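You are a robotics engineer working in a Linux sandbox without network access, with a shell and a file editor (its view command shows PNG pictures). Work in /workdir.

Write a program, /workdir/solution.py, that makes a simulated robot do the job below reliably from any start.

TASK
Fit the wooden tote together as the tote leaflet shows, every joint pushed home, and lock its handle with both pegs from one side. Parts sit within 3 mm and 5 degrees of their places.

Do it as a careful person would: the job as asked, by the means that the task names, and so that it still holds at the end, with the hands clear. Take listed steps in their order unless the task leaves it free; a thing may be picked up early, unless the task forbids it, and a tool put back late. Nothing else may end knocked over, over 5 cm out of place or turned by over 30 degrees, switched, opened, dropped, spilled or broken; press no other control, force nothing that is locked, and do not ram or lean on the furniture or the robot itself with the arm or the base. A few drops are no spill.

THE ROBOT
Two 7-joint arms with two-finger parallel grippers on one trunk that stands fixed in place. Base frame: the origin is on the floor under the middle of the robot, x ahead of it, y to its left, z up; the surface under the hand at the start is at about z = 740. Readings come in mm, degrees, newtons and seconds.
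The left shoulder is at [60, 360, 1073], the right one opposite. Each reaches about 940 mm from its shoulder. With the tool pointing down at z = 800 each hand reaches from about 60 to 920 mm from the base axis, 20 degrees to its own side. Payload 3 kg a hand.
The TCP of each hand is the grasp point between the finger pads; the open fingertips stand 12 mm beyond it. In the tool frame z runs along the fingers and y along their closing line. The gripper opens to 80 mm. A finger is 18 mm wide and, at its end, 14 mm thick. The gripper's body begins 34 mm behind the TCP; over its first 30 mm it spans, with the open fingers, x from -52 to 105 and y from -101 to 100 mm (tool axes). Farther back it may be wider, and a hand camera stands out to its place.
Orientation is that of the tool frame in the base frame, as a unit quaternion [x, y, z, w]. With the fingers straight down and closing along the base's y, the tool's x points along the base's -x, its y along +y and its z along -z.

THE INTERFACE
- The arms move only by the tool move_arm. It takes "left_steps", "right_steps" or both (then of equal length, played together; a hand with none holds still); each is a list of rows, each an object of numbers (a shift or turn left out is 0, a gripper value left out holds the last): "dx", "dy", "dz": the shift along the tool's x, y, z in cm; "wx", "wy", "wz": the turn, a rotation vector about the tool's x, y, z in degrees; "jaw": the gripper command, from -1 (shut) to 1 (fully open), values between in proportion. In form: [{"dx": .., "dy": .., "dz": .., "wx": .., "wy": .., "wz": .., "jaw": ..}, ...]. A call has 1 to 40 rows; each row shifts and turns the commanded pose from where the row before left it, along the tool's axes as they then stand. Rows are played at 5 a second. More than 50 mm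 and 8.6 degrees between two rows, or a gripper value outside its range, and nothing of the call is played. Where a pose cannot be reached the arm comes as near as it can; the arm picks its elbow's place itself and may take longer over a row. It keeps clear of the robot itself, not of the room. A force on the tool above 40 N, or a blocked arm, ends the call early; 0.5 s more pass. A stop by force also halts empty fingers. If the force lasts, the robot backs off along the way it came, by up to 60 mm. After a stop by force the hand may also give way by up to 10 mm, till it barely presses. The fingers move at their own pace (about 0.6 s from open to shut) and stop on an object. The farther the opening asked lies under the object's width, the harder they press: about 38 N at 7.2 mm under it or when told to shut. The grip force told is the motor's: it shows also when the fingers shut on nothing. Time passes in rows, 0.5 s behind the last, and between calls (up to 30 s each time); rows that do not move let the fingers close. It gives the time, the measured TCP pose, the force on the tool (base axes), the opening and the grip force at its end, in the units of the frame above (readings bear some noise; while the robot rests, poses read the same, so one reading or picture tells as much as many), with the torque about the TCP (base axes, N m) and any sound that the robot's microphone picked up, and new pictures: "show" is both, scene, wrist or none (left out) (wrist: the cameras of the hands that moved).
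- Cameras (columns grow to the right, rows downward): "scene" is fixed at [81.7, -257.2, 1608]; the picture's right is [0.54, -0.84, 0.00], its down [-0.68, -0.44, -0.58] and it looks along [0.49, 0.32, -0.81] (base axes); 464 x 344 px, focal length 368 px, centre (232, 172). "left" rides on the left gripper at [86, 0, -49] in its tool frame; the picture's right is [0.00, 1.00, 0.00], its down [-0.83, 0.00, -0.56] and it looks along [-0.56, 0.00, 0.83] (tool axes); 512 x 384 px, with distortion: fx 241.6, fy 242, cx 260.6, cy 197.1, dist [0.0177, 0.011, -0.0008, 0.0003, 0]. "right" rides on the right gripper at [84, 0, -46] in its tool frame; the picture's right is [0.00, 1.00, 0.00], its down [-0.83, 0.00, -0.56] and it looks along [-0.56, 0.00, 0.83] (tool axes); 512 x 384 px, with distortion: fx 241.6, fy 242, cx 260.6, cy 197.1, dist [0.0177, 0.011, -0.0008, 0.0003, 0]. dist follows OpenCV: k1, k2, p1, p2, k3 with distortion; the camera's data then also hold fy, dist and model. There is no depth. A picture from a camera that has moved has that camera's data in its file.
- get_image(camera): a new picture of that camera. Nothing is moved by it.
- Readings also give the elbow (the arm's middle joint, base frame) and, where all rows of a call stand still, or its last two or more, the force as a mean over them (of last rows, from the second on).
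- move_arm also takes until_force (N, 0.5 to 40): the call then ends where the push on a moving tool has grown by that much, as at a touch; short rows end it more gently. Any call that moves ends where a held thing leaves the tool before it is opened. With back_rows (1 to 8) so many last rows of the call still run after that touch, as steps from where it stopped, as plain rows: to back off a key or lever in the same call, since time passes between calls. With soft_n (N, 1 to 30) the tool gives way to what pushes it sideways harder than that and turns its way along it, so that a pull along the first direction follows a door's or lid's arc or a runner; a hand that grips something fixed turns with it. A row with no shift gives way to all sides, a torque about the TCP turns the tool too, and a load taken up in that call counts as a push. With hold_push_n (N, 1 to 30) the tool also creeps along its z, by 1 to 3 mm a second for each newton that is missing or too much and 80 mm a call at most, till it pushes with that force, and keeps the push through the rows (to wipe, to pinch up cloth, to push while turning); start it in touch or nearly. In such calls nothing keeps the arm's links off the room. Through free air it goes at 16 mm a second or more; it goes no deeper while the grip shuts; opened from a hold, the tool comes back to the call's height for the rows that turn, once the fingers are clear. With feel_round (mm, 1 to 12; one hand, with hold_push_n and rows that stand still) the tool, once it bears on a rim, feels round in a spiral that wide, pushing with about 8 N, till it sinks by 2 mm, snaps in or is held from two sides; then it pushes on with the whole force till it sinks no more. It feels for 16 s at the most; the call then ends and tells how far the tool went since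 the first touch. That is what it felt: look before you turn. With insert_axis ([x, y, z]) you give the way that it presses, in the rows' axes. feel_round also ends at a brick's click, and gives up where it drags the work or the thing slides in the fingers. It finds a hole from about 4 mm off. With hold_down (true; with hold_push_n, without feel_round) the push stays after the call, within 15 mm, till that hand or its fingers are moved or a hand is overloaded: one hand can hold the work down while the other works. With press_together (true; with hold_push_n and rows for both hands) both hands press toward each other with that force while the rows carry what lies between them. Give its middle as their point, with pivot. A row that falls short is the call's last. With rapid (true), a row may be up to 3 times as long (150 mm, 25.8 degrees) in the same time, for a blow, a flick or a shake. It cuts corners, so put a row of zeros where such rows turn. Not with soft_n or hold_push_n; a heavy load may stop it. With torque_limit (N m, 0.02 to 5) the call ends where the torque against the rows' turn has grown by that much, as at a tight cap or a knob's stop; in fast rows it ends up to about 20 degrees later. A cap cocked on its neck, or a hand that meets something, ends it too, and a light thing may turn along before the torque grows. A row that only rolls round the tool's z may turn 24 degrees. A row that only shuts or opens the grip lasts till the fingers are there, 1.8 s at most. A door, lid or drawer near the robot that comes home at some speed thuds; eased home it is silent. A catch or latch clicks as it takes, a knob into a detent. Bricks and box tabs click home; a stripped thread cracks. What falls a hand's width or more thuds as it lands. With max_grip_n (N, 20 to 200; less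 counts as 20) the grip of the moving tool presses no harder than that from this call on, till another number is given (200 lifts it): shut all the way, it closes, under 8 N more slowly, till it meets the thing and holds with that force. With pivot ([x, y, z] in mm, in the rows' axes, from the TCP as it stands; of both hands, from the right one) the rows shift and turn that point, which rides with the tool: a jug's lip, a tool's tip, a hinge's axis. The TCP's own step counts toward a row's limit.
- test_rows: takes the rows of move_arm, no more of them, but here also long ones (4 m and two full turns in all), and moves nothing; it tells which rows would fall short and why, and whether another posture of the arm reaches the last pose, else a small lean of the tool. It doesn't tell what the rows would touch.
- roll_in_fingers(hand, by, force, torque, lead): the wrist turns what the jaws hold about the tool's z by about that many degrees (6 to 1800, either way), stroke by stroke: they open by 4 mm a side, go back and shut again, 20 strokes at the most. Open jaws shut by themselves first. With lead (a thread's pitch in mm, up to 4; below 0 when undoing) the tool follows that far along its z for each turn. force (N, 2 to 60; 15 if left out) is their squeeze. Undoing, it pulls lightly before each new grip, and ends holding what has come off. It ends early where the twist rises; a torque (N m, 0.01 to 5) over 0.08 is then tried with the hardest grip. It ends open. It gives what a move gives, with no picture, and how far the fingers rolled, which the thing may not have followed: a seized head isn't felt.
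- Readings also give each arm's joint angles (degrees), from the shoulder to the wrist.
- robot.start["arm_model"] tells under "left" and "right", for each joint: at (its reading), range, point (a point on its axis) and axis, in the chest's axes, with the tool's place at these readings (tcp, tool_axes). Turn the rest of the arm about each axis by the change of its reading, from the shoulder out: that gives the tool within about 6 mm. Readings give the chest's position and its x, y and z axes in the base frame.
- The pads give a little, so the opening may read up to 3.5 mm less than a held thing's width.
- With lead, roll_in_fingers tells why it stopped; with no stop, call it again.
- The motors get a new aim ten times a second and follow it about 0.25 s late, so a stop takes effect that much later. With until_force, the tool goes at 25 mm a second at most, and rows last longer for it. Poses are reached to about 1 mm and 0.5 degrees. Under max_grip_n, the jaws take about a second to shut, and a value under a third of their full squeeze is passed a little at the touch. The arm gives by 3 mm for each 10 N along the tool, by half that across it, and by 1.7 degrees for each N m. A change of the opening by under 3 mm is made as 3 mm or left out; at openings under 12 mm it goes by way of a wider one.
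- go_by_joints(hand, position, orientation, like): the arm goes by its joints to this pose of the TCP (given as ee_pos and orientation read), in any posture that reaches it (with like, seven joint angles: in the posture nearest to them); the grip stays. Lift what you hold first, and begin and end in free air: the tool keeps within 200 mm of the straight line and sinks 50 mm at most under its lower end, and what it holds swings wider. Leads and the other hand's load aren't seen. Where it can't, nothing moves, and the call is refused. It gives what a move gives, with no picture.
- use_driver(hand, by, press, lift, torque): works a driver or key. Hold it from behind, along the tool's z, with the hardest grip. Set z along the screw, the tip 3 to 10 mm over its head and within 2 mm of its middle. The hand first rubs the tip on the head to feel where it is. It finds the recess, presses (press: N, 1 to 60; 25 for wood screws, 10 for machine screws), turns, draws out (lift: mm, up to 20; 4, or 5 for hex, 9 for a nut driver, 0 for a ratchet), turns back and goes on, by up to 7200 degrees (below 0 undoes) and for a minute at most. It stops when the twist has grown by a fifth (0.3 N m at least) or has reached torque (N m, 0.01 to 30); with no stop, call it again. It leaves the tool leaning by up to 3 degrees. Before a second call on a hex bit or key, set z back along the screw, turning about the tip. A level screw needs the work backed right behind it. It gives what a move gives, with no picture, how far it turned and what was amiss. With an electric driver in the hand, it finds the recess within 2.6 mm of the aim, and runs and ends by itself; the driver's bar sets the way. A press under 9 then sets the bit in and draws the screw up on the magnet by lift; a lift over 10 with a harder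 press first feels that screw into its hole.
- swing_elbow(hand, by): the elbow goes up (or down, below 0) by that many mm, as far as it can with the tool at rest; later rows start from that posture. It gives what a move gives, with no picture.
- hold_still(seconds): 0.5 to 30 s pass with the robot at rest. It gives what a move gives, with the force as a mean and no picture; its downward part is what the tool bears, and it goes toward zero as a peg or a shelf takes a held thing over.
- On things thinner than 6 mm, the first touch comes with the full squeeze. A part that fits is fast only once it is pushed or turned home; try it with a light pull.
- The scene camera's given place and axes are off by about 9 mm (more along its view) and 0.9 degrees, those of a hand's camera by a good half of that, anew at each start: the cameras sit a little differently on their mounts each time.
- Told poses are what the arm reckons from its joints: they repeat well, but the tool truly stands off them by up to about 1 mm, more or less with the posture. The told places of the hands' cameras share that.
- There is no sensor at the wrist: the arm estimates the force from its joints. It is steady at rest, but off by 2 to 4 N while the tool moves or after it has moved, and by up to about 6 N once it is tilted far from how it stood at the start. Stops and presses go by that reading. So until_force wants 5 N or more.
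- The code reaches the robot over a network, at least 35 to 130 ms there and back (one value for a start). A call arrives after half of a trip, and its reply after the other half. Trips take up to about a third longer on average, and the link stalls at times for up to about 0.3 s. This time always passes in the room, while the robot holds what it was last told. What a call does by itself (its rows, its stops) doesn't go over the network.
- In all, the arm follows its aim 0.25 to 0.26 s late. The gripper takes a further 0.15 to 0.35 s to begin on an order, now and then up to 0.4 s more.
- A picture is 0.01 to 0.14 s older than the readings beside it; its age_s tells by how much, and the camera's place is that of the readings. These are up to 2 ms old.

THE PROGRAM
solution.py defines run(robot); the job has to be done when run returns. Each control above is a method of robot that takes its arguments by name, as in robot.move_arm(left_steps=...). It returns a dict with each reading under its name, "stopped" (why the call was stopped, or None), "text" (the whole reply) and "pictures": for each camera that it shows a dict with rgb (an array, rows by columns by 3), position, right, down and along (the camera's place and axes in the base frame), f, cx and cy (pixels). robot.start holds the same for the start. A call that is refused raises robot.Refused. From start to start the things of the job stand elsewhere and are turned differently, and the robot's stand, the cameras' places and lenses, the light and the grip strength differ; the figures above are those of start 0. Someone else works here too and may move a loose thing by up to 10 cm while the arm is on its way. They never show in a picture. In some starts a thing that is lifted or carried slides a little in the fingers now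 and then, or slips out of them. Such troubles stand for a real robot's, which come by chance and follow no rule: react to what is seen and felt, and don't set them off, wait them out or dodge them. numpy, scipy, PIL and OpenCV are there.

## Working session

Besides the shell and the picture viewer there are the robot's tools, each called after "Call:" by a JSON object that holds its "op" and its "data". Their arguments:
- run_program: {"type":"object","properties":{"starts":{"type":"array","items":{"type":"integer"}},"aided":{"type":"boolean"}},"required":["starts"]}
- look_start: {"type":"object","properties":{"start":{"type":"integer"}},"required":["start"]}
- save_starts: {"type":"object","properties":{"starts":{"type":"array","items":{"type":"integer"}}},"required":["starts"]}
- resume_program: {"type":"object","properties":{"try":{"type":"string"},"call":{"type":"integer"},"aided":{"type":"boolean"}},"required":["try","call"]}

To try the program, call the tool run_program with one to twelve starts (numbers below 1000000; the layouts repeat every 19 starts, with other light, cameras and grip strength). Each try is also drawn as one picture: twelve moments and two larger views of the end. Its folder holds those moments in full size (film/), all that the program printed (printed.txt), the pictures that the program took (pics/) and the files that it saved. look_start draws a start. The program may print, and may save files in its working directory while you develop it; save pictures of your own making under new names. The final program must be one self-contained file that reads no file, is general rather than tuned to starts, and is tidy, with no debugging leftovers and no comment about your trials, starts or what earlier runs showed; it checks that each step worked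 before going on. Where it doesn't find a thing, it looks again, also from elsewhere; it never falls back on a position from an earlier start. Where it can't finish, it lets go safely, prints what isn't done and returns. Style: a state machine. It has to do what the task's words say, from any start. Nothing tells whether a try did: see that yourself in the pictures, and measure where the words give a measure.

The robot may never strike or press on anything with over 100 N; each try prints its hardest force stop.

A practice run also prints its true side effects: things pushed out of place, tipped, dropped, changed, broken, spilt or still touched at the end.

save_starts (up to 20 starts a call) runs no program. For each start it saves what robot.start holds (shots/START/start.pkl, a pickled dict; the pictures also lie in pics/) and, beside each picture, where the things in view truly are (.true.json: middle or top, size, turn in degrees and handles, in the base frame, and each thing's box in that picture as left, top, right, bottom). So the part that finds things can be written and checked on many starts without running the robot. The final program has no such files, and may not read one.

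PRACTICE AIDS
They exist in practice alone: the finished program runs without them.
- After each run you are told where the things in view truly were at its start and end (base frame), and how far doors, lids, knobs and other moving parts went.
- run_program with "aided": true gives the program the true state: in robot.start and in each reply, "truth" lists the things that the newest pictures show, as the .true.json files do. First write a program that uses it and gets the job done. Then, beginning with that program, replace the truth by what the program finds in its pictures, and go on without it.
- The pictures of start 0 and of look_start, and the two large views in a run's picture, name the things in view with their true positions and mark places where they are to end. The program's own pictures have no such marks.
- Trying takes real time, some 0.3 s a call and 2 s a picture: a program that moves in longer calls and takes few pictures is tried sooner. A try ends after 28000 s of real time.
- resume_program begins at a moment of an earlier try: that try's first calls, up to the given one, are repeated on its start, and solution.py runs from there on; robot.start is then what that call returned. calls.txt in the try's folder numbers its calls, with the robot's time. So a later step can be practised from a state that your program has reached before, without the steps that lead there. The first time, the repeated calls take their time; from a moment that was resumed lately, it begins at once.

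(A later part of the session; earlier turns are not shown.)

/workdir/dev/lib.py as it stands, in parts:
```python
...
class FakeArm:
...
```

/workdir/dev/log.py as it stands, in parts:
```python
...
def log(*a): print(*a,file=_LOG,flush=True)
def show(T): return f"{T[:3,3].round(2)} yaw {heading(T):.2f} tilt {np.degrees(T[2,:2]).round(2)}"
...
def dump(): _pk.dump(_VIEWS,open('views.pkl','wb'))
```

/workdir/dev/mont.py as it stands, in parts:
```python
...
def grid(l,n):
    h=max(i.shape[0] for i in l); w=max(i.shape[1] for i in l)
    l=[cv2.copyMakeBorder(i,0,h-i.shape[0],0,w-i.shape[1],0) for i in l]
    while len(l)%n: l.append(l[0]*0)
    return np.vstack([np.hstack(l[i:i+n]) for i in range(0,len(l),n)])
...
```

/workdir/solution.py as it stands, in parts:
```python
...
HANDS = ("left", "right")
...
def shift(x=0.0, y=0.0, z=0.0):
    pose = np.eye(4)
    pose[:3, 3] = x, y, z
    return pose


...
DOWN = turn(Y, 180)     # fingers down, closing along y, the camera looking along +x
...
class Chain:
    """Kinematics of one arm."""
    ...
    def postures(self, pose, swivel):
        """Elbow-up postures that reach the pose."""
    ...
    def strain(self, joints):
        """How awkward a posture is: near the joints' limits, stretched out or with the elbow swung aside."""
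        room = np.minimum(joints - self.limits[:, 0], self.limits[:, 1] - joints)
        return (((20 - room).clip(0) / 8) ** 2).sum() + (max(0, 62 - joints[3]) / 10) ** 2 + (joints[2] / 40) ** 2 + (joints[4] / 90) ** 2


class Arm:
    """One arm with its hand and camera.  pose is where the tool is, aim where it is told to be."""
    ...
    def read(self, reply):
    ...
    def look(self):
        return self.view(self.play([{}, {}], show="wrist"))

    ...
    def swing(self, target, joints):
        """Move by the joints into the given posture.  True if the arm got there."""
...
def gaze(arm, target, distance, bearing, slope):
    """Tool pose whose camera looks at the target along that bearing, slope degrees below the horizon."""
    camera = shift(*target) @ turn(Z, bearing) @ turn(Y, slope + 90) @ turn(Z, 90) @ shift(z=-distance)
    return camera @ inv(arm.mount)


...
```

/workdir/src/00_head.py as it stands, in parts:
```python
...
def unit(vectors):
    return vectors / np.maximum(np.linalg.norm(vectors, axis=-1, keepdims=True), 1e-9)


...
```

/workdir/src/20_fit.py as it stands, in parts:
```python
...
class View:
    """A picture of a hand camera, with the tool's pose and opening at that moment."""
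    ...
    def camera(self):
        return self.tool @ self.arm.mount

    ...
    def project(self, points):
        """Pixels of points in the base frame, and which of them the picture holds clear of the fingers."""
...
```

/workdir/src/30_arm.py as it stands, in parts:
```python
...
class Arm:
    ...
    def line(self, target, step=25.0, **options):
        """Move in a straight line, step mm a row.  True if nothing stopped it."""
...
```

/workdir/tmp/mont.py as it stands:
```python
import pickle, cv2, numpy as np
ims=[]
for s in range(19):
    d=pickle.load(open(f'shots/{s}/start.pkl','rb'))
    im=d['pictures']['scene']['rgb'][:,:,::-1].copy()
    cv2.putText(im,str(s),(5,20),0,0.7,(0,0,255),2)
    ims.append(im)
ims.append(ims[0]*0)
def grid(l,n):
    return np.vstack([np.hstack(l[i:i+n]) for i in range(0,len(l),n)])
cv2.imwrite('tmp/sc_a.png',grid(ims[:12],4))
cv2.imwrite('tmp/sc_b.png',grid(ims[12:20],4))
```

```bash
cd /workdir && cat src/20_fit.py src/30_arm.py
```

```text
# ---------------------------------------------------------------- pictures and fitting

def finger_blocks(gap):
    """The two fingers in the tool frame."""
    parts = [(-9, 9, 0, 14, -8, 12), (-10, 10, 6, 22, -20, -4), (-11, 11, 0, 27, -36, -20)]
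    return [block(x0, x1, *sorted((side * (gap / 2 + y0), side * (gap / 2 + y1))), z0, z1)
            for side in (-1, 1) for x0, x1, y0, y1, z0, z1 in parts]


class View:
    """A picture of a hand camera, with the tool's pose and opening at that moment."""

    def __init__(self, arm, picture, tool, gap):
        self.arm, self.tool, self.rgb = arm, tool, picture["rgb"]
        self.focal = np.array([picture["f"], picture.get("fy", picture["f"])])
        self.centre = np.array([picture["cx"], picture["cy"]]) - 0.5
        self.lens = np.array(picture.get("dist", np.zeros(5)), float)
        self.size = np.array(self.rgb.shape[1::-1])
        self.fingers = np.array(finger_blocks(gap)) + np.array([[-1.5], [1.5]])

    def tones(self):
        return cv2.GaussianBlur(16 * np.sqrt(self.rgb.astype(np.float32) + 4), (0, 0), 0.6)

    @property
    def camera(self):
        return self.tool @ self.arm.mount

    def pixels(self, local):
        """Pixels of points in the camera's frame."""
        depth = np.maximum(local[:, 2], 1e-3)
        x, y = (local[:, 0] / depth).clip(-2, 2), (local[:, 1] / depth).clip(-2, 2)
        k1, k2, p1, p2, k3 = self.lens
        r2 = x * x + y * y
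        gain = 1 + r2 * (k1 + r2 * (k2 + r2 * k3))
        bent = np.stack([x * gain + 2 * p1 * x * y + p2 * (r2 + 2 * x * x), y * gain + p1 * (r2 + 2 * y * y) + 2 * p2 * x * y], 1)
        return bent * self.focal + self.centre

    def project(self, points):
        """Pixels of points in the base frame, and which of them the picture holds clear of the fingers."""
        local = apply(inv(self.camera), points)
        pixels = self.pixels(local)
        shown = (local[:, 2] > 15) & (pixels > 3).all(1) & (pixels < self.size - 4).all(1)
        low = np.nonzero(shown & (pixels[:, 1] > 0.65 * self.size[1]))[0]
        eye = self.arm.mount[:3, 3]
        shown[low] = ~crosses(self.fingers, eye, apply(inv(self.tool), points[low]) - eye + 1e-6)
        return pixels, shown


class Thing:
    """Something in the room.  Its pose is given in the base frame, or in the tool frame while an arm holds it."""

    def __init__(self, kind, pose, holder=None):
        self.kind, self.shape, self.pose, self.holder = kind, SHAPES[kind], pose, holder

    def place(self, view):
        if self.holder is None:
            return self.pose
        return (view.tool if view.arm is self.holder else self.holder.pose) @ self.pose


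def visible_edges(view, thing, others):
    """Edge points of a thing that the view shows, and their directions, in the thing's frame."""
    pose, eye = thing.place(view), view.camera[:3, 3]
    points, ways = thing.shape.edges(apply(inv(pose), eye))
    world = apply(pose, points)
    shown = view.project(world)[1] & (world[:, 2] > TABLE - 4)
    for other in others:
        back, which = inv(other.place(view)), np.nonzero(shown)[0]
        shown[which] = ~other.shape.hides(apply(back, eye), apply(back, world[which]), 0.35 if other is thing else 0.9)
    return points[shown], ways[shown]


def find_edges(tones, pixels, normals, reach):
    """Offset along each normal to the likeliest edge within reach pixels, and that edge's contrast."""
    steps = np.arange(-reach - 1, reach + 1.01, 0.5)
    across = normals[:, ::-1] * (-1, 1)
    profile = 0
    for aside in (-1.5, 0, 1.5):
        at = (pixels[:, None] + steps[:, None] * normals[:, None] + aside * across[:, None]).astype(np.float32)
        profile = profile + cv2.remap(tones, at[..., 0], at[..., 1], cv2.INTER_LINEAR, borderMode=cv2.BORDER_REPLICATE) / 3
    slope = np.linalg.norm(profile[:, 2:] - profile[:, :-2], axis=2)
    peaks = (slope[:, 1:-1] >= slope[:, 2:]) & (slope[:, 1:-1] > slope[:, :-2])
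    merit = np.sqrt(slope[:, 1:-1]) * peaks * np.exp(-(steps[2:-2] / reach) ** 2)
    best, rows = merit.argmax(1) + 1, np.arange(len(pixels))
    before, peak, after = slope[rows, best - 1], slope[rows, best], slope[rows, best + 1]
    fine = (0.5 * (before - after) / np.minimum(before - 2 * peak + after, -1e-6)).clip(-1, 1)
    return steps[best + 1] + 0.5 * fine, peak * (merit.max(1) > 0)


class Body:
    """Things that move as one in a fit.  play is how far they may stray in their frame (mm, then degrees)."""

    def __init__(self, things, play, frame=None):
        self.things = things
        self.frame = things[0].pose if frame is None else frame
        self.first = self.frame
        self.seats = [inv(self.frame) @ thing.pose for thing in things]
        self.play = np.r_[play[:3], np.radians(play[3:])]
        self.match = self.count = 0
        self.doubt = self.play

    def move(self, step):
        self.frame = self.frame @ twist(step)
        for thing, seat in zip(self.things, self.seats):
            thing.pose = self.frame @ seat


COARSE = (12, 9, 7, 5, 4, 3, 2.5, 2, 2)
FINE = (5, 4, 3, 2.5, 2, 2)
MOUNT_PLAY = np.r_[8, 8, 8, np.radians([1, 1, 1])]


def fit(views, bodies, others=(), reaches=FINE, arms=()):
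    """Move the bodies, and the cameras of the given arms on their mounts, till drawn and seen edges agree.

    Each body gets match (the share of its edge points that found their edge), count and doubt.
    """
    solids = list({id(t): t for t in [*others, *[t for body in bodies for t in body.things]]}.values())
    tones = [view.tones() for view in views]
    size = 6 * (len(bodies) + len(arms))
    shown = {}
    for round_, reach in enumerate(reaches):
        normal, pull = np.zeros((size, size)), np.zeros(size)
        for b, body in enumerate(bodies):
            found = total = 0
            for (v, view), (t, thing) in itertools.product(enumerate(views), enumerate(body.things)):
                if round_ % 3 == 0:
                    shown[b, v, t] = visible_edges(view, thing, solids)
                points, ways = shown[b, v, t]
                if not len(points):
                    continue
                seen = inv(view.camera) @ thing.place(view)
                local = apply(seen, points)
                pixels = view.pixels(local)
                along = view.pixels(apply(seen, points + ways)) - pixels
                normals = unit(along)[:, ::-1] * (-1, 1)
                offset, contrast = find_edges(tones[v], pixels, normals, reach)
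                long = np.linalg.norm(along, axis=1) * local[:, 2] > 0.25 * view.focal[0]
                weight = long * ((contrast - 2.5) / 6).clip(0, 1) / (1 + (offset / (0.22 * reach)) ** 2)
                found += (long * ((contrast - 2) / 2).clip(0, 1) * (np.abs(offset) < 1)).sum()
                total += long.sum()
                slope = normals * view.focal / local[:, 2:]
                slope = np.c_[slope, -(slope * local[:, :2]).sum(1) / local[:, 2]]
                own = slope @ (seen @ inv(body.seats[t]))[:3, :3]
                jacobian = np.zeros((len(points), size))
                jacobian[:, 6 * b:6 * b + 6] = np.c_[own, np.cross(apply(body.seats[t], points), own)]
                if view.arm in arms:
                    k = 6 * (len(bodies) + arms.index(view.arm))
                    jacobian[:, k:k + 6] = -np.c_[slope, np.cross(local, slope)]
                normal += jacobian.T @ (jacobian * weight[:, None])
                pull += jacobian.T @ (weight * offset)
            body.match, body.count = found / max(total, 1), total
        strays = [(untwist(inv(body.first) @ body.frame), body.play) for body in bodies]
        strays += [(untwist(inv(arm.told_mount) @ arm.mount), MOUNT_PLAY) for arm in arms]
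        stray, play = np.hstack([s for s, _ in strays]), np.hstack([p for _, p in strays]) + 1e-6
        spread = np.linalg.inv(normal + np.diag(play ** -2))
        step = (spread @ (pull - stray / play ** 2)).reshape(-1, 6)
        for body, move, doubt in zip(bodies, step, np.sqrt(np.diag(spread)).reshape(-1, 6)):
            body.move(move)
            body.doubt = doubt
        for arm, move in zip(arms, step[len(bodies):]):
            arm.mount = arm.mount @ twist(move)


# ---------------------------------------------------------------- the arms

class Trouble(Exception):
    """A step did not go as planned."""


class Chain:
    """Kinematics of one arm."""

    def __init__(self, start, hand):
        model, axes, chest = start["arm_model"][hand], np.array(start["chest axes"]).T, np.array(start["chest position"])
        self.zero, self.limits = np.array(model["at"]), np.array(model["range"])
        self.points, self.axes = np.array(model["point"]) @ axes.T + chest, unit(np.array(model["axis"]) @ axes.T)
        self.tool = shift(*(axes @ model["tcp"] + chest))
        self.tool[:3, :3] = Rotation.from_matrix(axes @ np.array(model["tool_axes"]).T).as_matrix()

    def forward(self, joints):
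        """The tool's pose, and a point and the axis of each joint."""
        frame, points, axes = np.eye(4), np.empty((7, 3)), np.empty((7, 3))
        for k, angle in enumerate(np.radians(joints - self.zero)):
            points[k], axes[k] = apply(frame, self.points[k]), frame[:3, :3] @ self.axes[k]
            link = np.eye(4)
            link[:3, :3] = spin(self.axes[k] * angle)
            link[:3, 3] = self.points[k] - link[:3, :3] @ self.points[k]
            frame = frame @ link
        return frame @ self.tool, points, axes

    def solve(self, pose, joints, swivel):
        """Joint angles near the given ones that reach the pose with the third joint at swivel, or None."""
        for _ in range(30):
            tool, points, axes = self.forward(joints)
            miss = np.r_[pose[:3, 3] - tool[:3, 3], 300 * cv2.Rodrigues(pose[:3, :3] @ tool[:3, :3].T)[0].ravel(),
                         100 * np.radians(swivel - joints[2])]
            if np.linalg.norm(miss) < 0.5:
                return joints
            jacobian = np.vstack([np.cross(axes, tool[:3, 3] - points).T, 300 * axes.T, 100 * np.eye(7)[2]])
            step = np.degrees(np.linalg.solve(jacobian.T @ jacobian + 100 * np.eye(7), jacobian.T @ miss))
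            moved = (joints + step * min(1, 30 / np.abs(step).max())).clip(self.limits[:, 0] + 2, self.limits[:, 1] - 2)
            if np.abs(moved - joints).max() < 0.02:
                break
            joints = moved
        return None

    def postures(self, pose, swivel):
        """Elbow-up postures that reach the pose."""
        way = pose[:3, 3] - 210 * pose[:3, 2] - self.points[0]
        bearing = np.degrees(np.arctan2(way[1], way[0]))
        roll = heading(pose @ inv(DOWN)) - bearing
        for last in (roll - 360, roll, roll + 360):
            last *= self.axes[6, 2]
            if self.limits[6, 0] - 45 < last < self.limits[6, 1] + 45:
                guess = np.array([(bearing * self.axes[0, 2]) - 0.7 * swivel, 15, swivel, 110, 0, 55, last])
                joints = self.solve(pose, guess.clip(*self.limits.T), swivel)
                if joints is not None:
                    yield joints

    def strain(self, joints):
        """How awkward a posture is: near the joints' limits, stretched out or with the elbow swung aside."""
        room = np.minimum(joints - self.limits[:, 0], self.limits[:, 1] - joints)
        return (((20 - room).clip(0) / 8) ** 2).sum() + (max(0, 62 - joints[3]) / 10) ** 2 + (joints[2] / 40) ** 2 + (joints[4] / 90) ** 2


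class Arm:
    """One arm with its hand and camera.  pose is where the tool is, aim where it is told to be."""

    def __init__(self, robot, hand):
        self.robot, self.hand = robot, hand
        self.side = 1 if hand == "left" else -1
        self.chain = Chain(robot.start, hand)
        self.mounts = []
        self.read(robot.start)
        self.aim = self.pose
        self.view(robot.start)
        self.mount = self.told_mount.copy()

    def read(self, reply):
        self.pose = shift(*reply[self.hand + "_ee_pos"])
        self.pose[:3, :3] = Rotation.from_quat(reply[self.hand + "_orientation"]).as_matrix()
        self.joints = np.array(reply[self.hand + "_joint angles"], float)
        self.gap = reply[self.hand + "_finger_gap"]
        self.force = np.array(reply[self.hand + "_force"], float)
        self.stopped = reply["stopped"]
        if self.stopped:
            self.aim = self.pose

    def view(self, reply):
        """The reply's picture.  The camera's axes are told more finely than the tool's, so they refine the pose."""
        picture = reply["pictures"][self.hand]
        camera = shift(*picture["position"])
        camera[:3, :3] = Rotation.from_matrix(np.array([picture[k] for k in ("right", "down", "along")]).T).as_matrix()
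        self.mounts.append(inv(self.pose) @ camera)
        if len(self.mounts) == 1:
            self.told_mount = self.mounts[0]
        self.pose = self.pose.copy()
        self.pose[:3, :3] = camera[:3, :3] @ self.told_mount[:3, :3].T
        return View(self, picture, self.pose, self.gap)

    def play(self, rows, **options):
        reply = self.robot.move_arm(**{self.hand + "_steps": rows}, **options)
        self.read(reply)
        return reply

    def look(self):
        return self.view(self.play([{}, {}], show="wrist"))

    def rows(self, target, step):
        """Rows along the straight line from the aim to the target."""
        way, angle = target[:3, 3] - self.aim[:3, 3], np.degrees(untwist(inv(self.aim) @ target)[3:])
        count = max(1, int(np.ceil(max(np.linalg.norm(way) / step, np.linalg.norm(angle) / min(6, step)))))
        rows, axes = [], self.aim[:3, :3]
        for _ in range(count):
            values = np.r_[axes.T @ way / 10, angle] / count
            rows.append(dict(zip(("dx", "dy", "dz", "wx", "wy", "wz"), map(float, values))))
            axes = axes @ spin(np.radians(angle) / count)
        return rows

    def line(self, target, step=25.0, **options):
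        """Move in a straight line, step mm a row.  True if nothing stopped it."""
        rows = self.rows(target, step)
        self.aim = target
        for first in range(0, len(rows), 40):
            self.play(rows[first:first + 40], **options)
            if self.stopped:
                return False
        return True

    def swing(self, target, joints):
        """Move by the joints into the given posture.  True if the arm got there."""
        try:
            self.read(self.robot.go_by_joints(hand=self.hand, position=target[:3, 3].tolist(), like=joints.tolist(),
                                              orientation=Rotation.from_matrix(target[:3, :3]).as_quat().tolist()))
        except self.robot.Refused:
            return False
        self.aim = self.pose
        return not self.stopped

    def jaws(self, gap, **options):
        self.play([{"jaw": float(np.clip(gap / 40 - 1, -1, 1))}, {}, {}, {}], **options)


def gaze(arm, target, distance, bearing, slope):
    """Tool pose whose camera looks at the target along that bearing, slope degrees below the horizon."""
    camera = shift(*target) @ turn(Z, bearing) @ turn(Y, slope + 90) @ turn(Z, 90) @ shift(z=-distance)
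    return camera @ inv(arm.mount)
```

```bash
cd /workdir && cat dev/lib.py dev/log.py dev/mont.py dev/e5.py
```

```text
import glob, pickle, sys, time
exec(''.join(open(f).read() for f in sorted(glob.glob('/workdir/src/*.py'))))
from mont import grid
np.set_printoptions(precision=2,suppress=True,linewidth=200)
_A=np.radians(34.23)
M0=np.eye(4); M0[:3,:3]=np.array([[0,1,0],[-np.cos(_A),0,-np.sin(_A)],[-np.sin(_A),0,np.cos(_A)]]).T; M0[:3,3]=86,0,-49.3
class FakeArm:
    def __init__(s,name): s.name=name; s.mount=M0.copy(); s.told_mount=M0.copy(); s.pose=np.eye(4)
def oldviews(path,arms):
    out=[]
    for d in pickle.load(open(path,'rb')):
        if 'tcp' not in d: out.append(None); continue
        p=d['pictures'][d['cam']]; u,_,vt=np.linalg.svd(np.array([p['right'],p['down'],p['along']]).T)
        T=np.eye(4); T[:3,:3]=u@vt@M0[:3,:3].T; T[:3,3]=d['tcp'][0]
        gap=d['last'][d['cam']+'_finger_gap'] if 'last' in d else 80
        v=View(arms[d['cam']],p,T,gap); v.d=d; out.append(v)
    return out
def draw(view,things,k=2,others=None,label=None):
    im=cv2.resize(view.rgb[:,:,::-1],None,fx=k,fy=k,interpolation=cv2.INTER_CUBIC)
    tones=view.tones()
    for t in things:
        P,W=visible_edges(view,t,list(things)+list(others or []))
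        if not len(P): continue
        T=t.place(view); uv=view.project(apply(T,P))[0]; al=view.project(apply(T,P+W))[0]-uv
        off,c=find_edges(tones,uv,unit(al)[:,::-1]*(-1,1),2)
        for p,o,cc in zip(uv,off,c):
            col=(0,255,0) if abs(o)<0.6 and cc>3 else ((255,255,0) if cc<=3 else (255,0,255))
            cv2.circle(im,tuple((((p+.5)*k-.5)*16).astype(int)),14 if k>1 else 8,col,-1,cv2.LINE_AA,4)
    if label: cv2.putText(im,label,(5,18),0,0.55,(0,0,255),2)
    return im
def rect(v,T,w,h,k=6,plane='xz',gain=1.0):
    from v0 import ticks
    a,b=np.meshgrid(np.arange(-w*k,w*k+1)/k,np.arange(h[1]*k,h[0]*k-1,-1)/k)
    P=np.zeros((a.size,3)); P[:,'xyz'.index(plane[0])]=a.ravel(); P[:,'xyz'.index(plane[1])]=b.ravel()
    uv=v.pixels(apply(inv(v.camera)@T,P)).reshape(*a.shape,2).astype(np.float32)
    return ticks(cv2.remap(v.rgb[:,:,::-1].copy(),uv[...,0],uv[...,1],cv2.INTER_CUBIC),w,h,k,gain)
def at(x,y,z,yaw): return shift(x,y,z)@turn(Z,yaw)
def show(T): return f"{T[:3,3].round(2)} yaw {heading(T):.2f} tilt {np.degrees(T[2,:2]).round(2)}"
# ---- dev instrumentation
import pickle as _pk, time as _tm, traceback as _tb
_LOG=open('log.txt','w'); _VIEWS=[]; _T0=_tm.time()
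np.set_printoptions(precision=2,suppress=True,linewidth=220)
def log(*a): print(*a,file=_LOG,flush=True)
def show(T): return f"{T[:3,3].round(2)} yaw {heading(T):.2f} tilt {np.degrees(T[2,:2]).round(2)}"
_view0=Arm.view
def _view(self,reply):
    v=_view0(self,reply)
    v.id=len(_VIEWS)
    _VIEWS.append(dict(hand=self.hand,picture=reply['pictures'][self.hand],tool=v.tool,gap=self.gap,told=self.told_mount,mount=getattr(self,'mount',self.told_mount).copy(),joints=self.joints,truth=reply.get('truth'),t=reply.get('time_s')))
    return v
Arm.view=_view
def dump(): _pk.dump(_VIEWS,open('views.pkl','wb'))
import sys, pickle, cv2, numpy as np
def grid(l,n):
    h=max(i.shape[0] for i in l); w=max(i.shape[1] for i in l)
    l=[cv2.copyMakeBorder(i,0,h-i.shape[0],0,w-i.shape[1],0) for i in l]
    while len(l)%n: l.append(l[0]*0)
    return np.vstack([np.hstack(l[i:i+n]) for i in range(0,len(l),n)])
if __name__=='__main__':
    S=pickle.load(open(sys.argv[1],'rb'))
    n=int(sys.argv[2]); sc=float(sys.argv[3]); idx=eval(sys.argv[4]) if len(sys.argv)>4 else range(len(S))
    ims=[]
    for i in idx:
        d=S[i]
        im=cv2.resize(d['pictures'][d['cam']]['rgb'][:,:,::-1],None,fx=sc,fy=sc,interpolation=cv2.INTER_CUBIC)
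        cv2.putText(im,f"{i} {d['tag']}",(5,20),0,0.6,(0,0,255),2); ims.append(im)
    cv2.imwrite('tmp/m.png',grid(ims,n))
SURVEY={'left':[((600,150,740),400,0,70),((600,400,740),380,45,68),((620,120,740),360,-70,62)],
        'right':[((650,-80,740),400,0,70),((600,60,740),360,75,62),((620,-160,740),360,-35,68)]}
def run(robot):
    arms={h:Arm(robot,h) for h in HANDS}
    def go(a,T):
        q=min(a.chain.postures(T,0),key=a.chain.strain); ok=a.swing(T,q); log(a.hand,show(T),q,a.joints,ok,a.stopped)
    park=lambda a: go(a,shift(420,400*a.side,1080)@DOWN)
    park(arms['right'])
    for h in HANDS:
        a=arms[h]
        for s in SURVEY[h]:
            go(a,gaze(a,*s)); a.look()
        park(a)
    dump()
```

Call:
{"op": "run_program", "data": {"starts": [1,11,16]}}

```text
start 1: the program ran to its end; ended at 28 s after 15 calls; force stops 0; side effects: none; picture: runs/007_start1/film.png
truly, at the start (base frame, mm): tote floor middle [518.0, 209.0, 749.0], turned 64.0 degrees; tote end middle [528.0, 658.0, 819.0], turned 6.0 degrees; tote side middle [645.0, -41.0, 788.0], turned -88.0 degrees; tote divider middle [538.0, 554.0, 788.0], turned 6.0 degrees; locking peg middle [478.0, 4.0, 760.0], turned 88.0 degrees; tote end middle [533.0, 606.0, 819.0], turned 6.0 degrees; tote side middle [697.0, -39.0, 788.0], turned -88.0 degrees; tote divider middle [543.0, 505.0, 788.0], turned 6.0 degrees; locking peg middle [476.0, -44.0, 760.0], turned 88.0 degrees; tote lid middle [749.0, 299.0, 756.0], turned -45.0 degrees; tote handle middle [800.0, -78.0, 755.0], turned 84.0 degrees; wing nut middle [559.0, -280.0, 752.0], turned 110.0 degrees; round spacer middle [632.0, -285.0, 750.0], turned 90.0 degrees; wing nut middle [559.0, -355.0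, 752.0], turned 110.0 degrees; peg rest middle [480.0, -20.0, 750.0], turned -92.0 degrees; round spacer middle [632.0, -355.0, 750.0], turned 90.0 degrees
truly, at the end (base frame, mm): tote floor middle [518.0, 209.0, 749.0], turned 64.0 degrees; tote end middle [528.0, 658.0, 819.0], turned 6.0 degrees; tote side middle [645.0, -41.0, 788.0], turned -88.0 degrees; locking peg middle [478.0, 4.0, 760.0], turned 88.0 degrees; tote end middle [533.0, 606.0, 819.0], turned 6.0 degrees; tote side middle [697.0, -39.0, 788.0], turned -88.0 degrees; locking peg middle [476.0, -44.0, 760.0], turned 88.0 degrees; tote lid middle [749.0, 299.0, 756.0], turned -45.0 degrees; tote handle middle [800.0, -78.0, 755.0], turned 84.0 degrees; wing nut middle [559.0, -355.0, 752.0], turned 110.0 degrees; wing nut middle [559.0, -280.0, 752.0], turned 110.0 degrees; long board stand middle [535.0, 581.0, 758.0], turned -84.0 degrees; round spacer middle [632.0, -355.0, 750.0], turned 90.0 degrees; round spacer middle [632.0, -285.0, 750.0], turned 90.0 degrees; round spacer middle [702.0, -355.0, 750.0], turned 90.0 degrees; rail with two rods middle [657.0, -570.0, 817.0], turned -90.0 degrees

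start 11: the program ran to its end; ended at 24 s after 15 calls; force stops 0; side effects: none; picture: runs/007_start11/film.png
truly, at the start (base frame, mm): tote floor middle [624.0, 83.0, 749.0], turned -89.0 degrees; tote end middle [609.0, 436.0, 819.0], turned 26.0 degrees; tote side middle [700.0, -224.0, 788.0], turned -112.0 degrees; tote divider middle [654.0, 343.0, 788.0], turned 26.0 degrees; locking peg middle [519.0, -197.0, 760.0], turned 97.0 degrees; tote end middle [631.0, 389.0, 819.0], turned 26.0 degrees; tote side middle [748.0, -243.0, 788.0], turned -112.0 degrees; tote divider middle [676.0, 298.0, 788.0], turned 26.0 degrees; locking peg middle [525.0, -246.0, 760.0], turned 97.0 degrees; tote lid middle [774.0, 142.0, 756.0], turned -17.0 degrees; tote handle middle [444.0, 66.0, 755.0], turned -70.0 degrees; peg rest middle [525.0, -221.0, 750.0], turned -83.0 degrees; long board stand middle [642.0, 367.0, 758.0], turned -64.0 degrees; wing nut middle [559.0, -480.0, 752.0], turned 110.0 degrees; round spacer middle [632.0, -485.0, 750.0], turned 90.0 degrees; wing nut middle [559.0, -555.0, 752.0], turned 110.0 degrees
truly, at the end (base frame, mm): tote floor middle [624.0, 83.0, 749.0], turned -89.0 degrees; tote end middle [609.0, 436.0, 819.0], turned 26.0 degrees; tote side middle [700.0, -224.0, 788.0], turned -112.0 degrees; tote divider middle [654.0, 343.0, 788.0], turned 26.0 degrees; locking peg middle [519.0, -197.0, 760.0], turned 97.0 degrees; tote end middle [631.0, 389.0, 819.0], turned 26.0 degrees; tote side middle [748.0, -243.0, 788.0], turned -112.0 degrees; tote divider middle [676.0, 298.0, 788.0], turned 26.0 degrees; locking peg middle [525.0, -246.0, 760.0], turned 97.0 degrees; tote lid middle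 [774.0, 142.0, 756.0], turned -17.0 degrees; tote handle middle [444.0, 66.0, 755.0], turned -70.0 degrees; wing nut middle [559.0, -480.0, 752.0], turned 110.0 degrees; peg rest middle [525.0, -221.0, 750.0], turned -83.0 degrees; wing nut middle [559.0, -555.0, 752.0], turned 110.0 degrees; long board stand middle [642.0, 367.0, 758.0], turned -64.0 degrees; round spacer middle [632.0, -485.0, 750.0], turned 90.0 degrees

start 16: the program ran to its end; ended at 25 s after 15 calls; force stops 0; side effects: none; picture: runs/007_start16/film.png
truly, at the start (base frame, mm): tote floor middle [530.0, 275.0, 749.0], turned 6.0 degrees; tote end middle [597.0, 576.0, 819.0], turned 31.0 degrees; tote side middle [695.0, -116.0, 788.0], turned -92.0 degrees; tote divider middle [650.0, 487.0, 788.0], turned 31.0 degrees; locking peg middle [580.0, -87.0, 760.0], turned 52.0 degrees; tote end middle [624.0, 532.0, 819.0], turned 31.0 degrees; tote side middle [747.0, -118.0, 788.0], turned -92.0 degrees; tote divider middle [676.0, 444.0, 788.0], turned 31.0 degrees; locking peg middle [550.0, -126.0, 760.0], turned 52.0 degrees; tote lid middle [768.0, 334.0, 756.0], turned -98.0 degrees; tote handle middle [826.0, 92.0, 755.0], turned -86.0 degrees; peg rest middle [568.0, -108.0, 750.0], turned -128.0 degrees; wing nut middle [609.0, -330.0, 752.0], turned 110.0 degrees; round spacer middle [682.0, -335.0, 750.0], turned 90.0 degrees; short board stand middle [721.0, -117.0, 758.0], turned -2.0 degrees; wing nut middle [609.0, -405.0, 752.0], turned 110.0 degrees
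truly, at the end (base frame, mm): tote floor middle [530.0, 275.0, 749.0], turned 6.0 degrees; tote end middle [597.0, 576.0, 819.0], turned 31.0 degrees; tote side middle [695.0, -116.0, 788.0], turned -92.0 degrees; tote divider middle [650.0, 487.0, 788.0], turned 31.0 degrees; locking peg middle [580.0, -87.0, 760.0], turned 52.0 degrees; tote end middle [624.0, 532.0, 819.0], turned 31.0 degrees; tote side middle [747.0, -118.0, 788.0], turned -92.0 degrees; tote divider middle [676.0, 444.0, 788.0], turned 31.0 degrees; locking peg middle [550.0, -126.0, 760.0], turned 52.0 degrees; tote lid middle [768.0, 334.0, 756.0], turned -98.0 degrees; tote handle middle [826.0, 92.0, 755.0], turned -86.0 degrees; wing nut middle [609.0, -405.0, 752.0], turned 110.0 degrees; wing nut middle [609.0, -330.0, 752.0], turned 110.0 degrees; long board stand middle [636.0, 510.0, 758.0], turned -59.0 degrees; round spacer middle [682.0, -405.0, 750.0], turned 90.0 degrees; round spacer middle [682.0, -335.0, 750.0], turned 90.0 degrees
```

```bash
cd /workdir && cat runs/007_start1/log.txt; cat >> dev/lib.py <<'E'

def load(path):
    D=pickle.load(open(path+'/views.pkl','rb')); arms={}; V=[]
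    for d in D:
        if d['hand'] not in arms:
            a=arms[d['hand']]=FakeArm(d['hand']); a.hand=d['hand']; a.told_mount=d['told']; a.mount=d['told'].copy()
        v=View(arms[d['hand']],d['picture'],d['tool'],d['gap']); v.d=d; V.append(v)
    return V,arms
def sheet(V,n=4,k=1.0,path='/workdir/tmp/m.png'):
    ims=[]
    for i,v in enumerate(V):
        im=cv2.resize(v.rgb[:,:,::-1],None,fx=k,fy=k,interpolation=cv2.INTER_AREA if k<1 else cv2.INTER_CUBIC); cv2.putText(im,str(i),(5,18),0,.6,(0,0,255),2); ims.append(im)
    cv2.imwrite(path,grid(ims,n))
E
cd dev && python -c "
from lib import *
V=[]
for s in (1,11,16): V+=load(f'../runs/007_start{s}')[0]
sheet(V,4,0.9)
"
```

```text
right [ 420. -400. 1080.] yaw 180.00 tilt [-0.  0.] [ -6.38 -33.76  -0.   149.82  -0.    63.94  -6.36] [ -6.  -33.7  -0.2 149.8  -0.2  64.   -6.1] True None
left [ 533.52  149.76 1047.4 ] yaw -179.96 tilt [14.08  0.09] [ 22.14   3.92  -0.   115.13   5.43  74.27  20.06] [ 12.2   4.1  10.1 115.    4.5  74.4  20.8] True None
left [ 550.9   350.57 1026.35] yaw -134.96 tilt [12.13  0.09] [ -1.65  -1.85  -0.   126.15   9.13  64.99  38.83] [  0.2  -1.8  -1.9 126.1   9.2  65.   38.9] True None
left [589.06 204.33 999.84] yaw 110.04 tilt [6.21 0.09] [ 17.77   7.08  -0.   119.83  -5.93  56.99 -48.82] [ 15.8   7.    2.  120.   -6.1  56.8 -48.8] True None
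left [ 420.  400. 1080.] yaw 180.00 tilt [-0.  0.] [ -6.29 -33.71   0.   149.79  -0.    63.93  -6.32] [ -6.1 -33.9  -0.2 150.   -0.2  63.7  -6.2] True None
right [ 584.29  -79.7  1046.97] yaw 180.00 tilt [14.03  0.08] [26.11 16.72 -0.01 97.87  6.4  78.21 24.12] [25.1 16.7  1.2 97.9  5.9 78.1 24.4] True None
right [576.67 -25.91 999.52] yaw -105.00 tilt [6.16 0.08] [ 33.9   17.92   0.   104.39  -4.5   62.47 -38.82] [ 33.1  17.9   0.9 104.5  -4.9  62.3 -38.7] True None
right [ 569.87 -124.54 1007.4 ] yaw 145.00 tilt [12.08  0.08] [ 21.83   9.64  -0.   114.84  11.51  62.65  50.92] [ 26.4   9.7  -4.7 114.7  12.3  62.8  50.5] True None
right [ 420. -400. 1080.] yaw 180.00 tilt [-0.  0.] [ -6.38 -33.76  -0.   149.82  -0.    63.94  -6.36] [ -6.  -33.8  -0.4 149.8  -0.1  64.1  -6.4] True None
```

View /workdir/tmp/m.png

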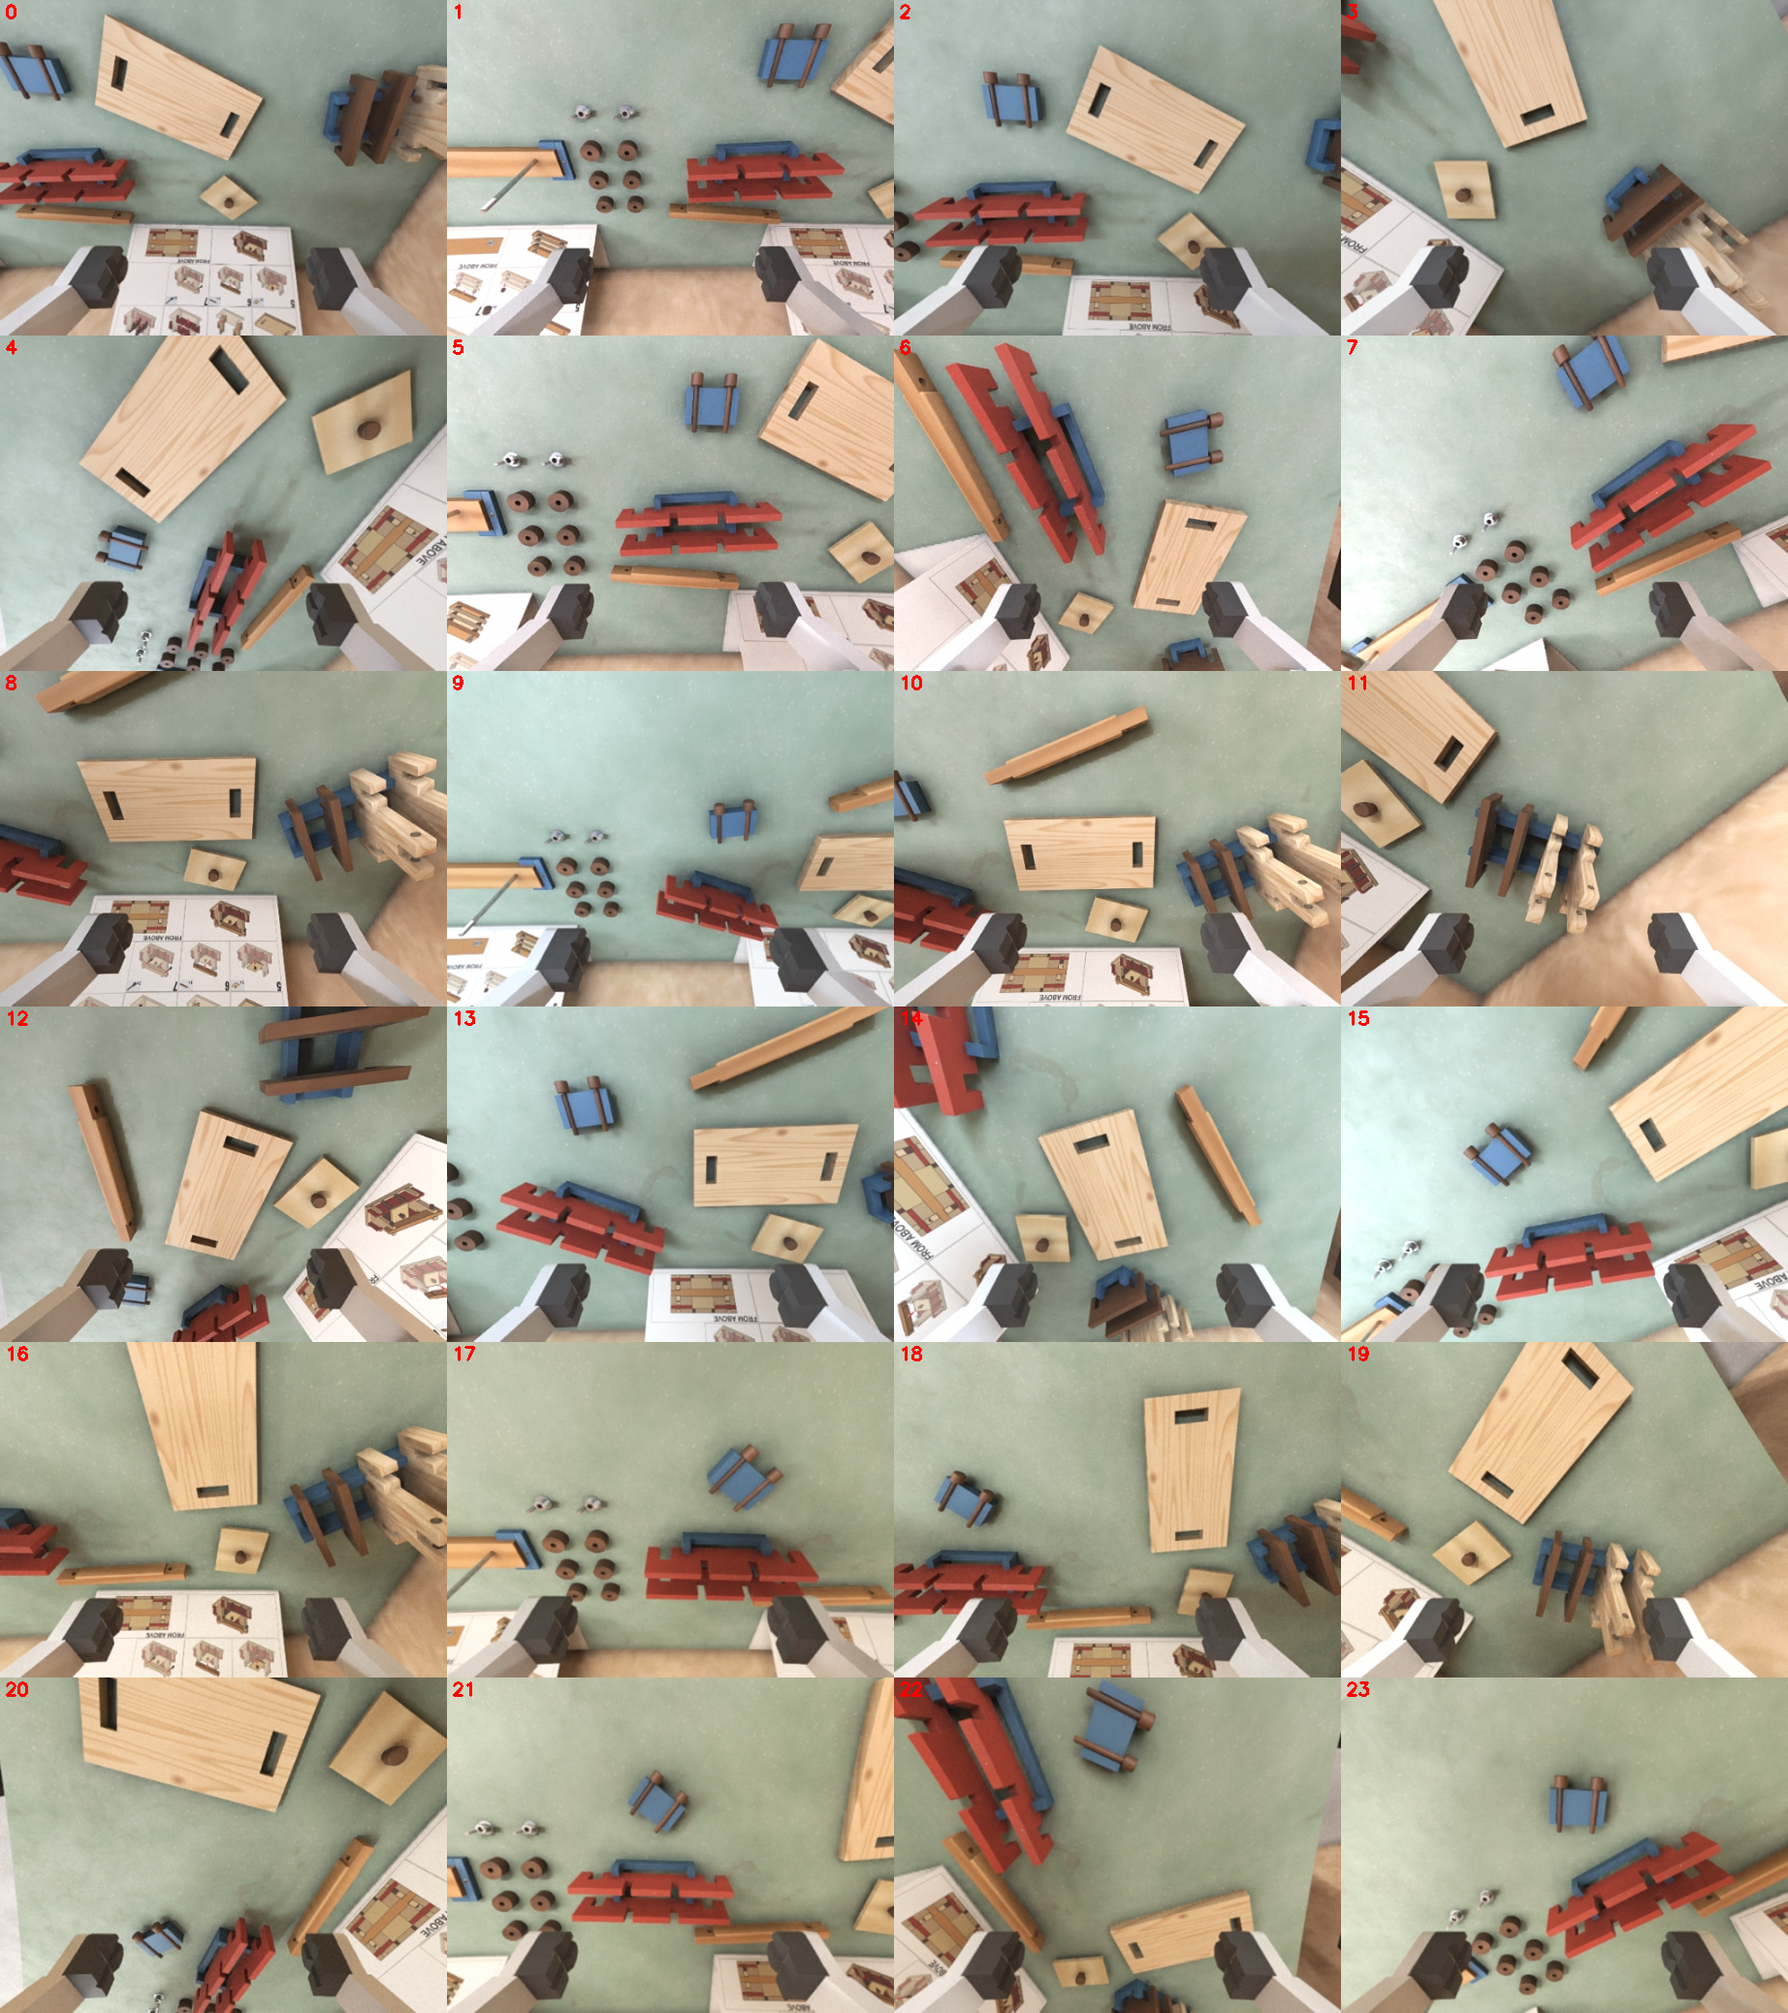

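```bash
cd /workdir/dev && cat >> lib.py <<'E'
def ortho(V,z=740,xs=(250,1200),ys=(-600,950),res=2.5):
    gx,gy=np.meshgrid(np.arange(xs[1],xs[0],-res),np.arange(ys[1],ys[0],-res),indexing='ij')
    P=np.c_[gx.ravel(),gy.ravel(),np.full(gx.size,z)]
    out=np.zeros((gx.size,3),np.uint8); best=np.full(gx.size,-1.)
    for v in V:
        uv,ok=v.project(P); q=unit(v.camera[:3,3]-P)[:,2]*ok
        m=ok&(q>best); best[m]=q[m]; i=uv[m].round().astype(int); out[m]=v.rgb[i[:,1],i[:,0],::-1]
    im=out.reshape(*gx.shape,3).copy()
    for x in range(300,1200,100): cv2.putText(im,str(x),(0,int((xs[1]-x)/res)+4),0,.35,(0,255,255),1); cv2.line(im,(28,int((xs[1]-x)/res)),(im.shape[1],int((xs[1]-x)/res)),(0,160,160),1) if x%200==0 else 0
    for y in range(-400,1000,200): cv2.putText(im,str(y),(int((ys[1]-y)/res)-10,im.shape[0]-4),0,.35,(0,255,255),1); cv2.line(im,(int((ys[1]-y)/res),0),(int((ys[1]-y)/res),im.shape[0]-15),(0,160,160),1)
    return im
E
python -c "
from lib import *
ims=[ortho(load(f'../runs/007_start{s}')[0]) for s in (1,11,16)]
cv2.imwrite('../tmp/m.png',grid(ims,2))
"
```

```text
(no output)
```

View /workdir/tmp/m.png

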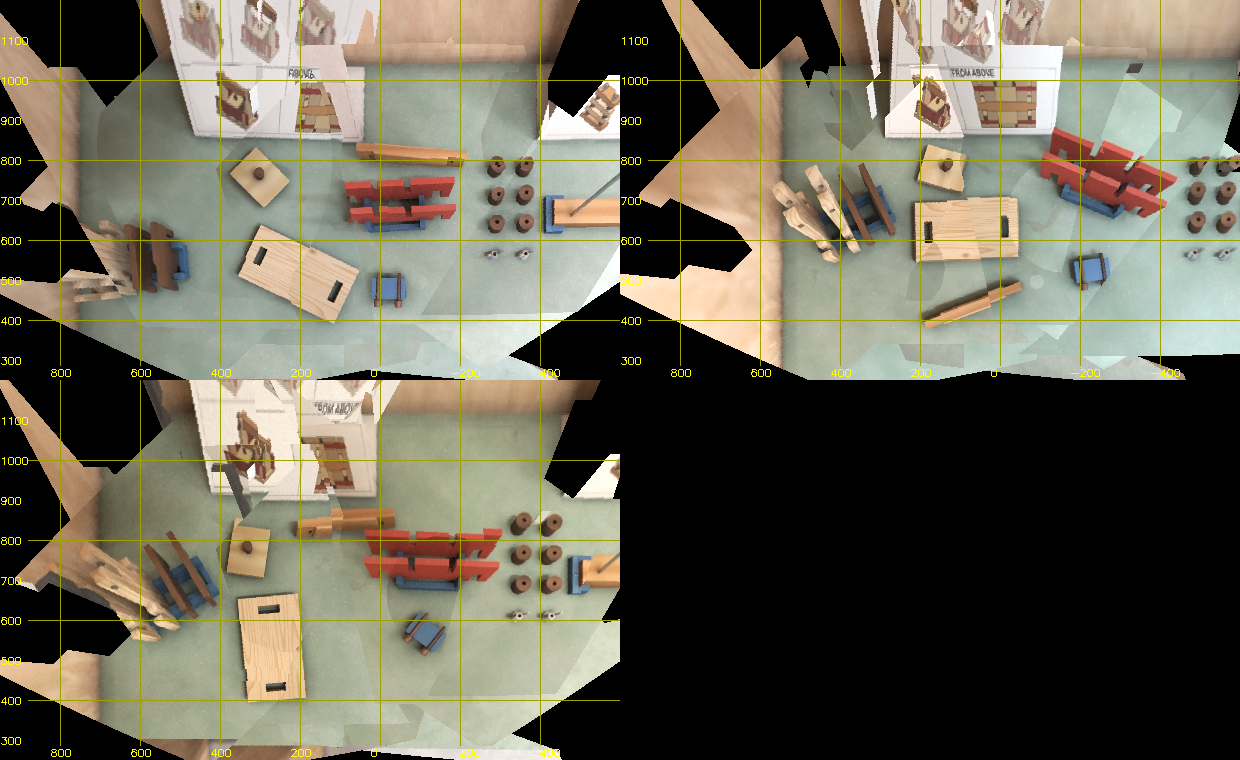

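```bash
cd /workdir && cat > dev/e5.py <<'E'
SURVEY={'left':[((690,200,740),430,0,66),((660,500,740),430,45,60),((660,60,740),400,-65,60)],
        'right':[((720,-80,740),430,0,66),((640,160,740),400,70,60),((640,-160,740),400,-35,64)]}
def run(robot):
    arms={h:Arm(robot,h) for h in HANDS}
    def go(a,T):
        q=min(a.chain.postures(T,0),key=a.chain.strain); ok=a.swing(T,q); log(a.hand,show(T),q,a.joints,ok,a.stopped)
    park=lambda a: go(a,shift(420,360*a.side,1080)@DOWN)
    park(arms['right'])
    for h in HANDS:
        a=arms[h]
        for s in SURVEY[h]:
            go(a,gaze(a,*s)); a.look()
        park(a)
    dump()
E
cat src/*.py dev/log.py dev/e5.py > solution.py
cd dev && python -c "
from lib import *
exec(open('e5.py').read())
st=pickle.load(open('../shots/0/start.pkl','rb'))
for h in HANDS:
    c=Chain(st,h); a=FakeArm(h)
    for s in SURVEY[h]:
        T=gaze(a,*s); print(h,show(T),[(q.round(),round(c.strain(q),1)) for q in c.postures(T,0)])
"
```

```text
left [ 590.98  200.   1069.03] yaw -180.00 tilt [10.18 -0.  ] [(array([ 16.,   7.,  -0., 108.,   3.,  75.,  15.]), np.float64(0.0))]
left [ 566.05  406.05 1056.88] yaw -135.00 tilt [ 4.23 -0.  ] [(array([ -6.,  -4.,   0., 125.,   3.,  63.,  38.]), np.float64(0.0))]
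left [ 610.19  166.83 1030.9 ] yaw 115.00 tilt [ 4.23 -0.  ] [(array([ 20.,  10.,   0., 111.,  -3.,  62., -43.]), np.float64(0.0))]
right [ 620.98  -80.   1069.03] yaw -180.00 tilt [10.18 -0.  ] [(array([25., 20., -0., 91.,  4., 79., 24.]), np.float64(0.0))]
right [ 599.69   49.24 1030.9 ] yaw -110.00 tilt [ 4.23 -0.  ] [(array([ 38.,  27.,   0.,  86.,  -2.,  70., -31.]), np.float64(0.0))]
right [ 560.3  -104.2  1038.41] yaw 145.00 tilt [ 8.2 -0. ] [(array([ 25.,   6.,  -0., 115.,   8.,  63.,  56.]), np.float64(0.0))]
```

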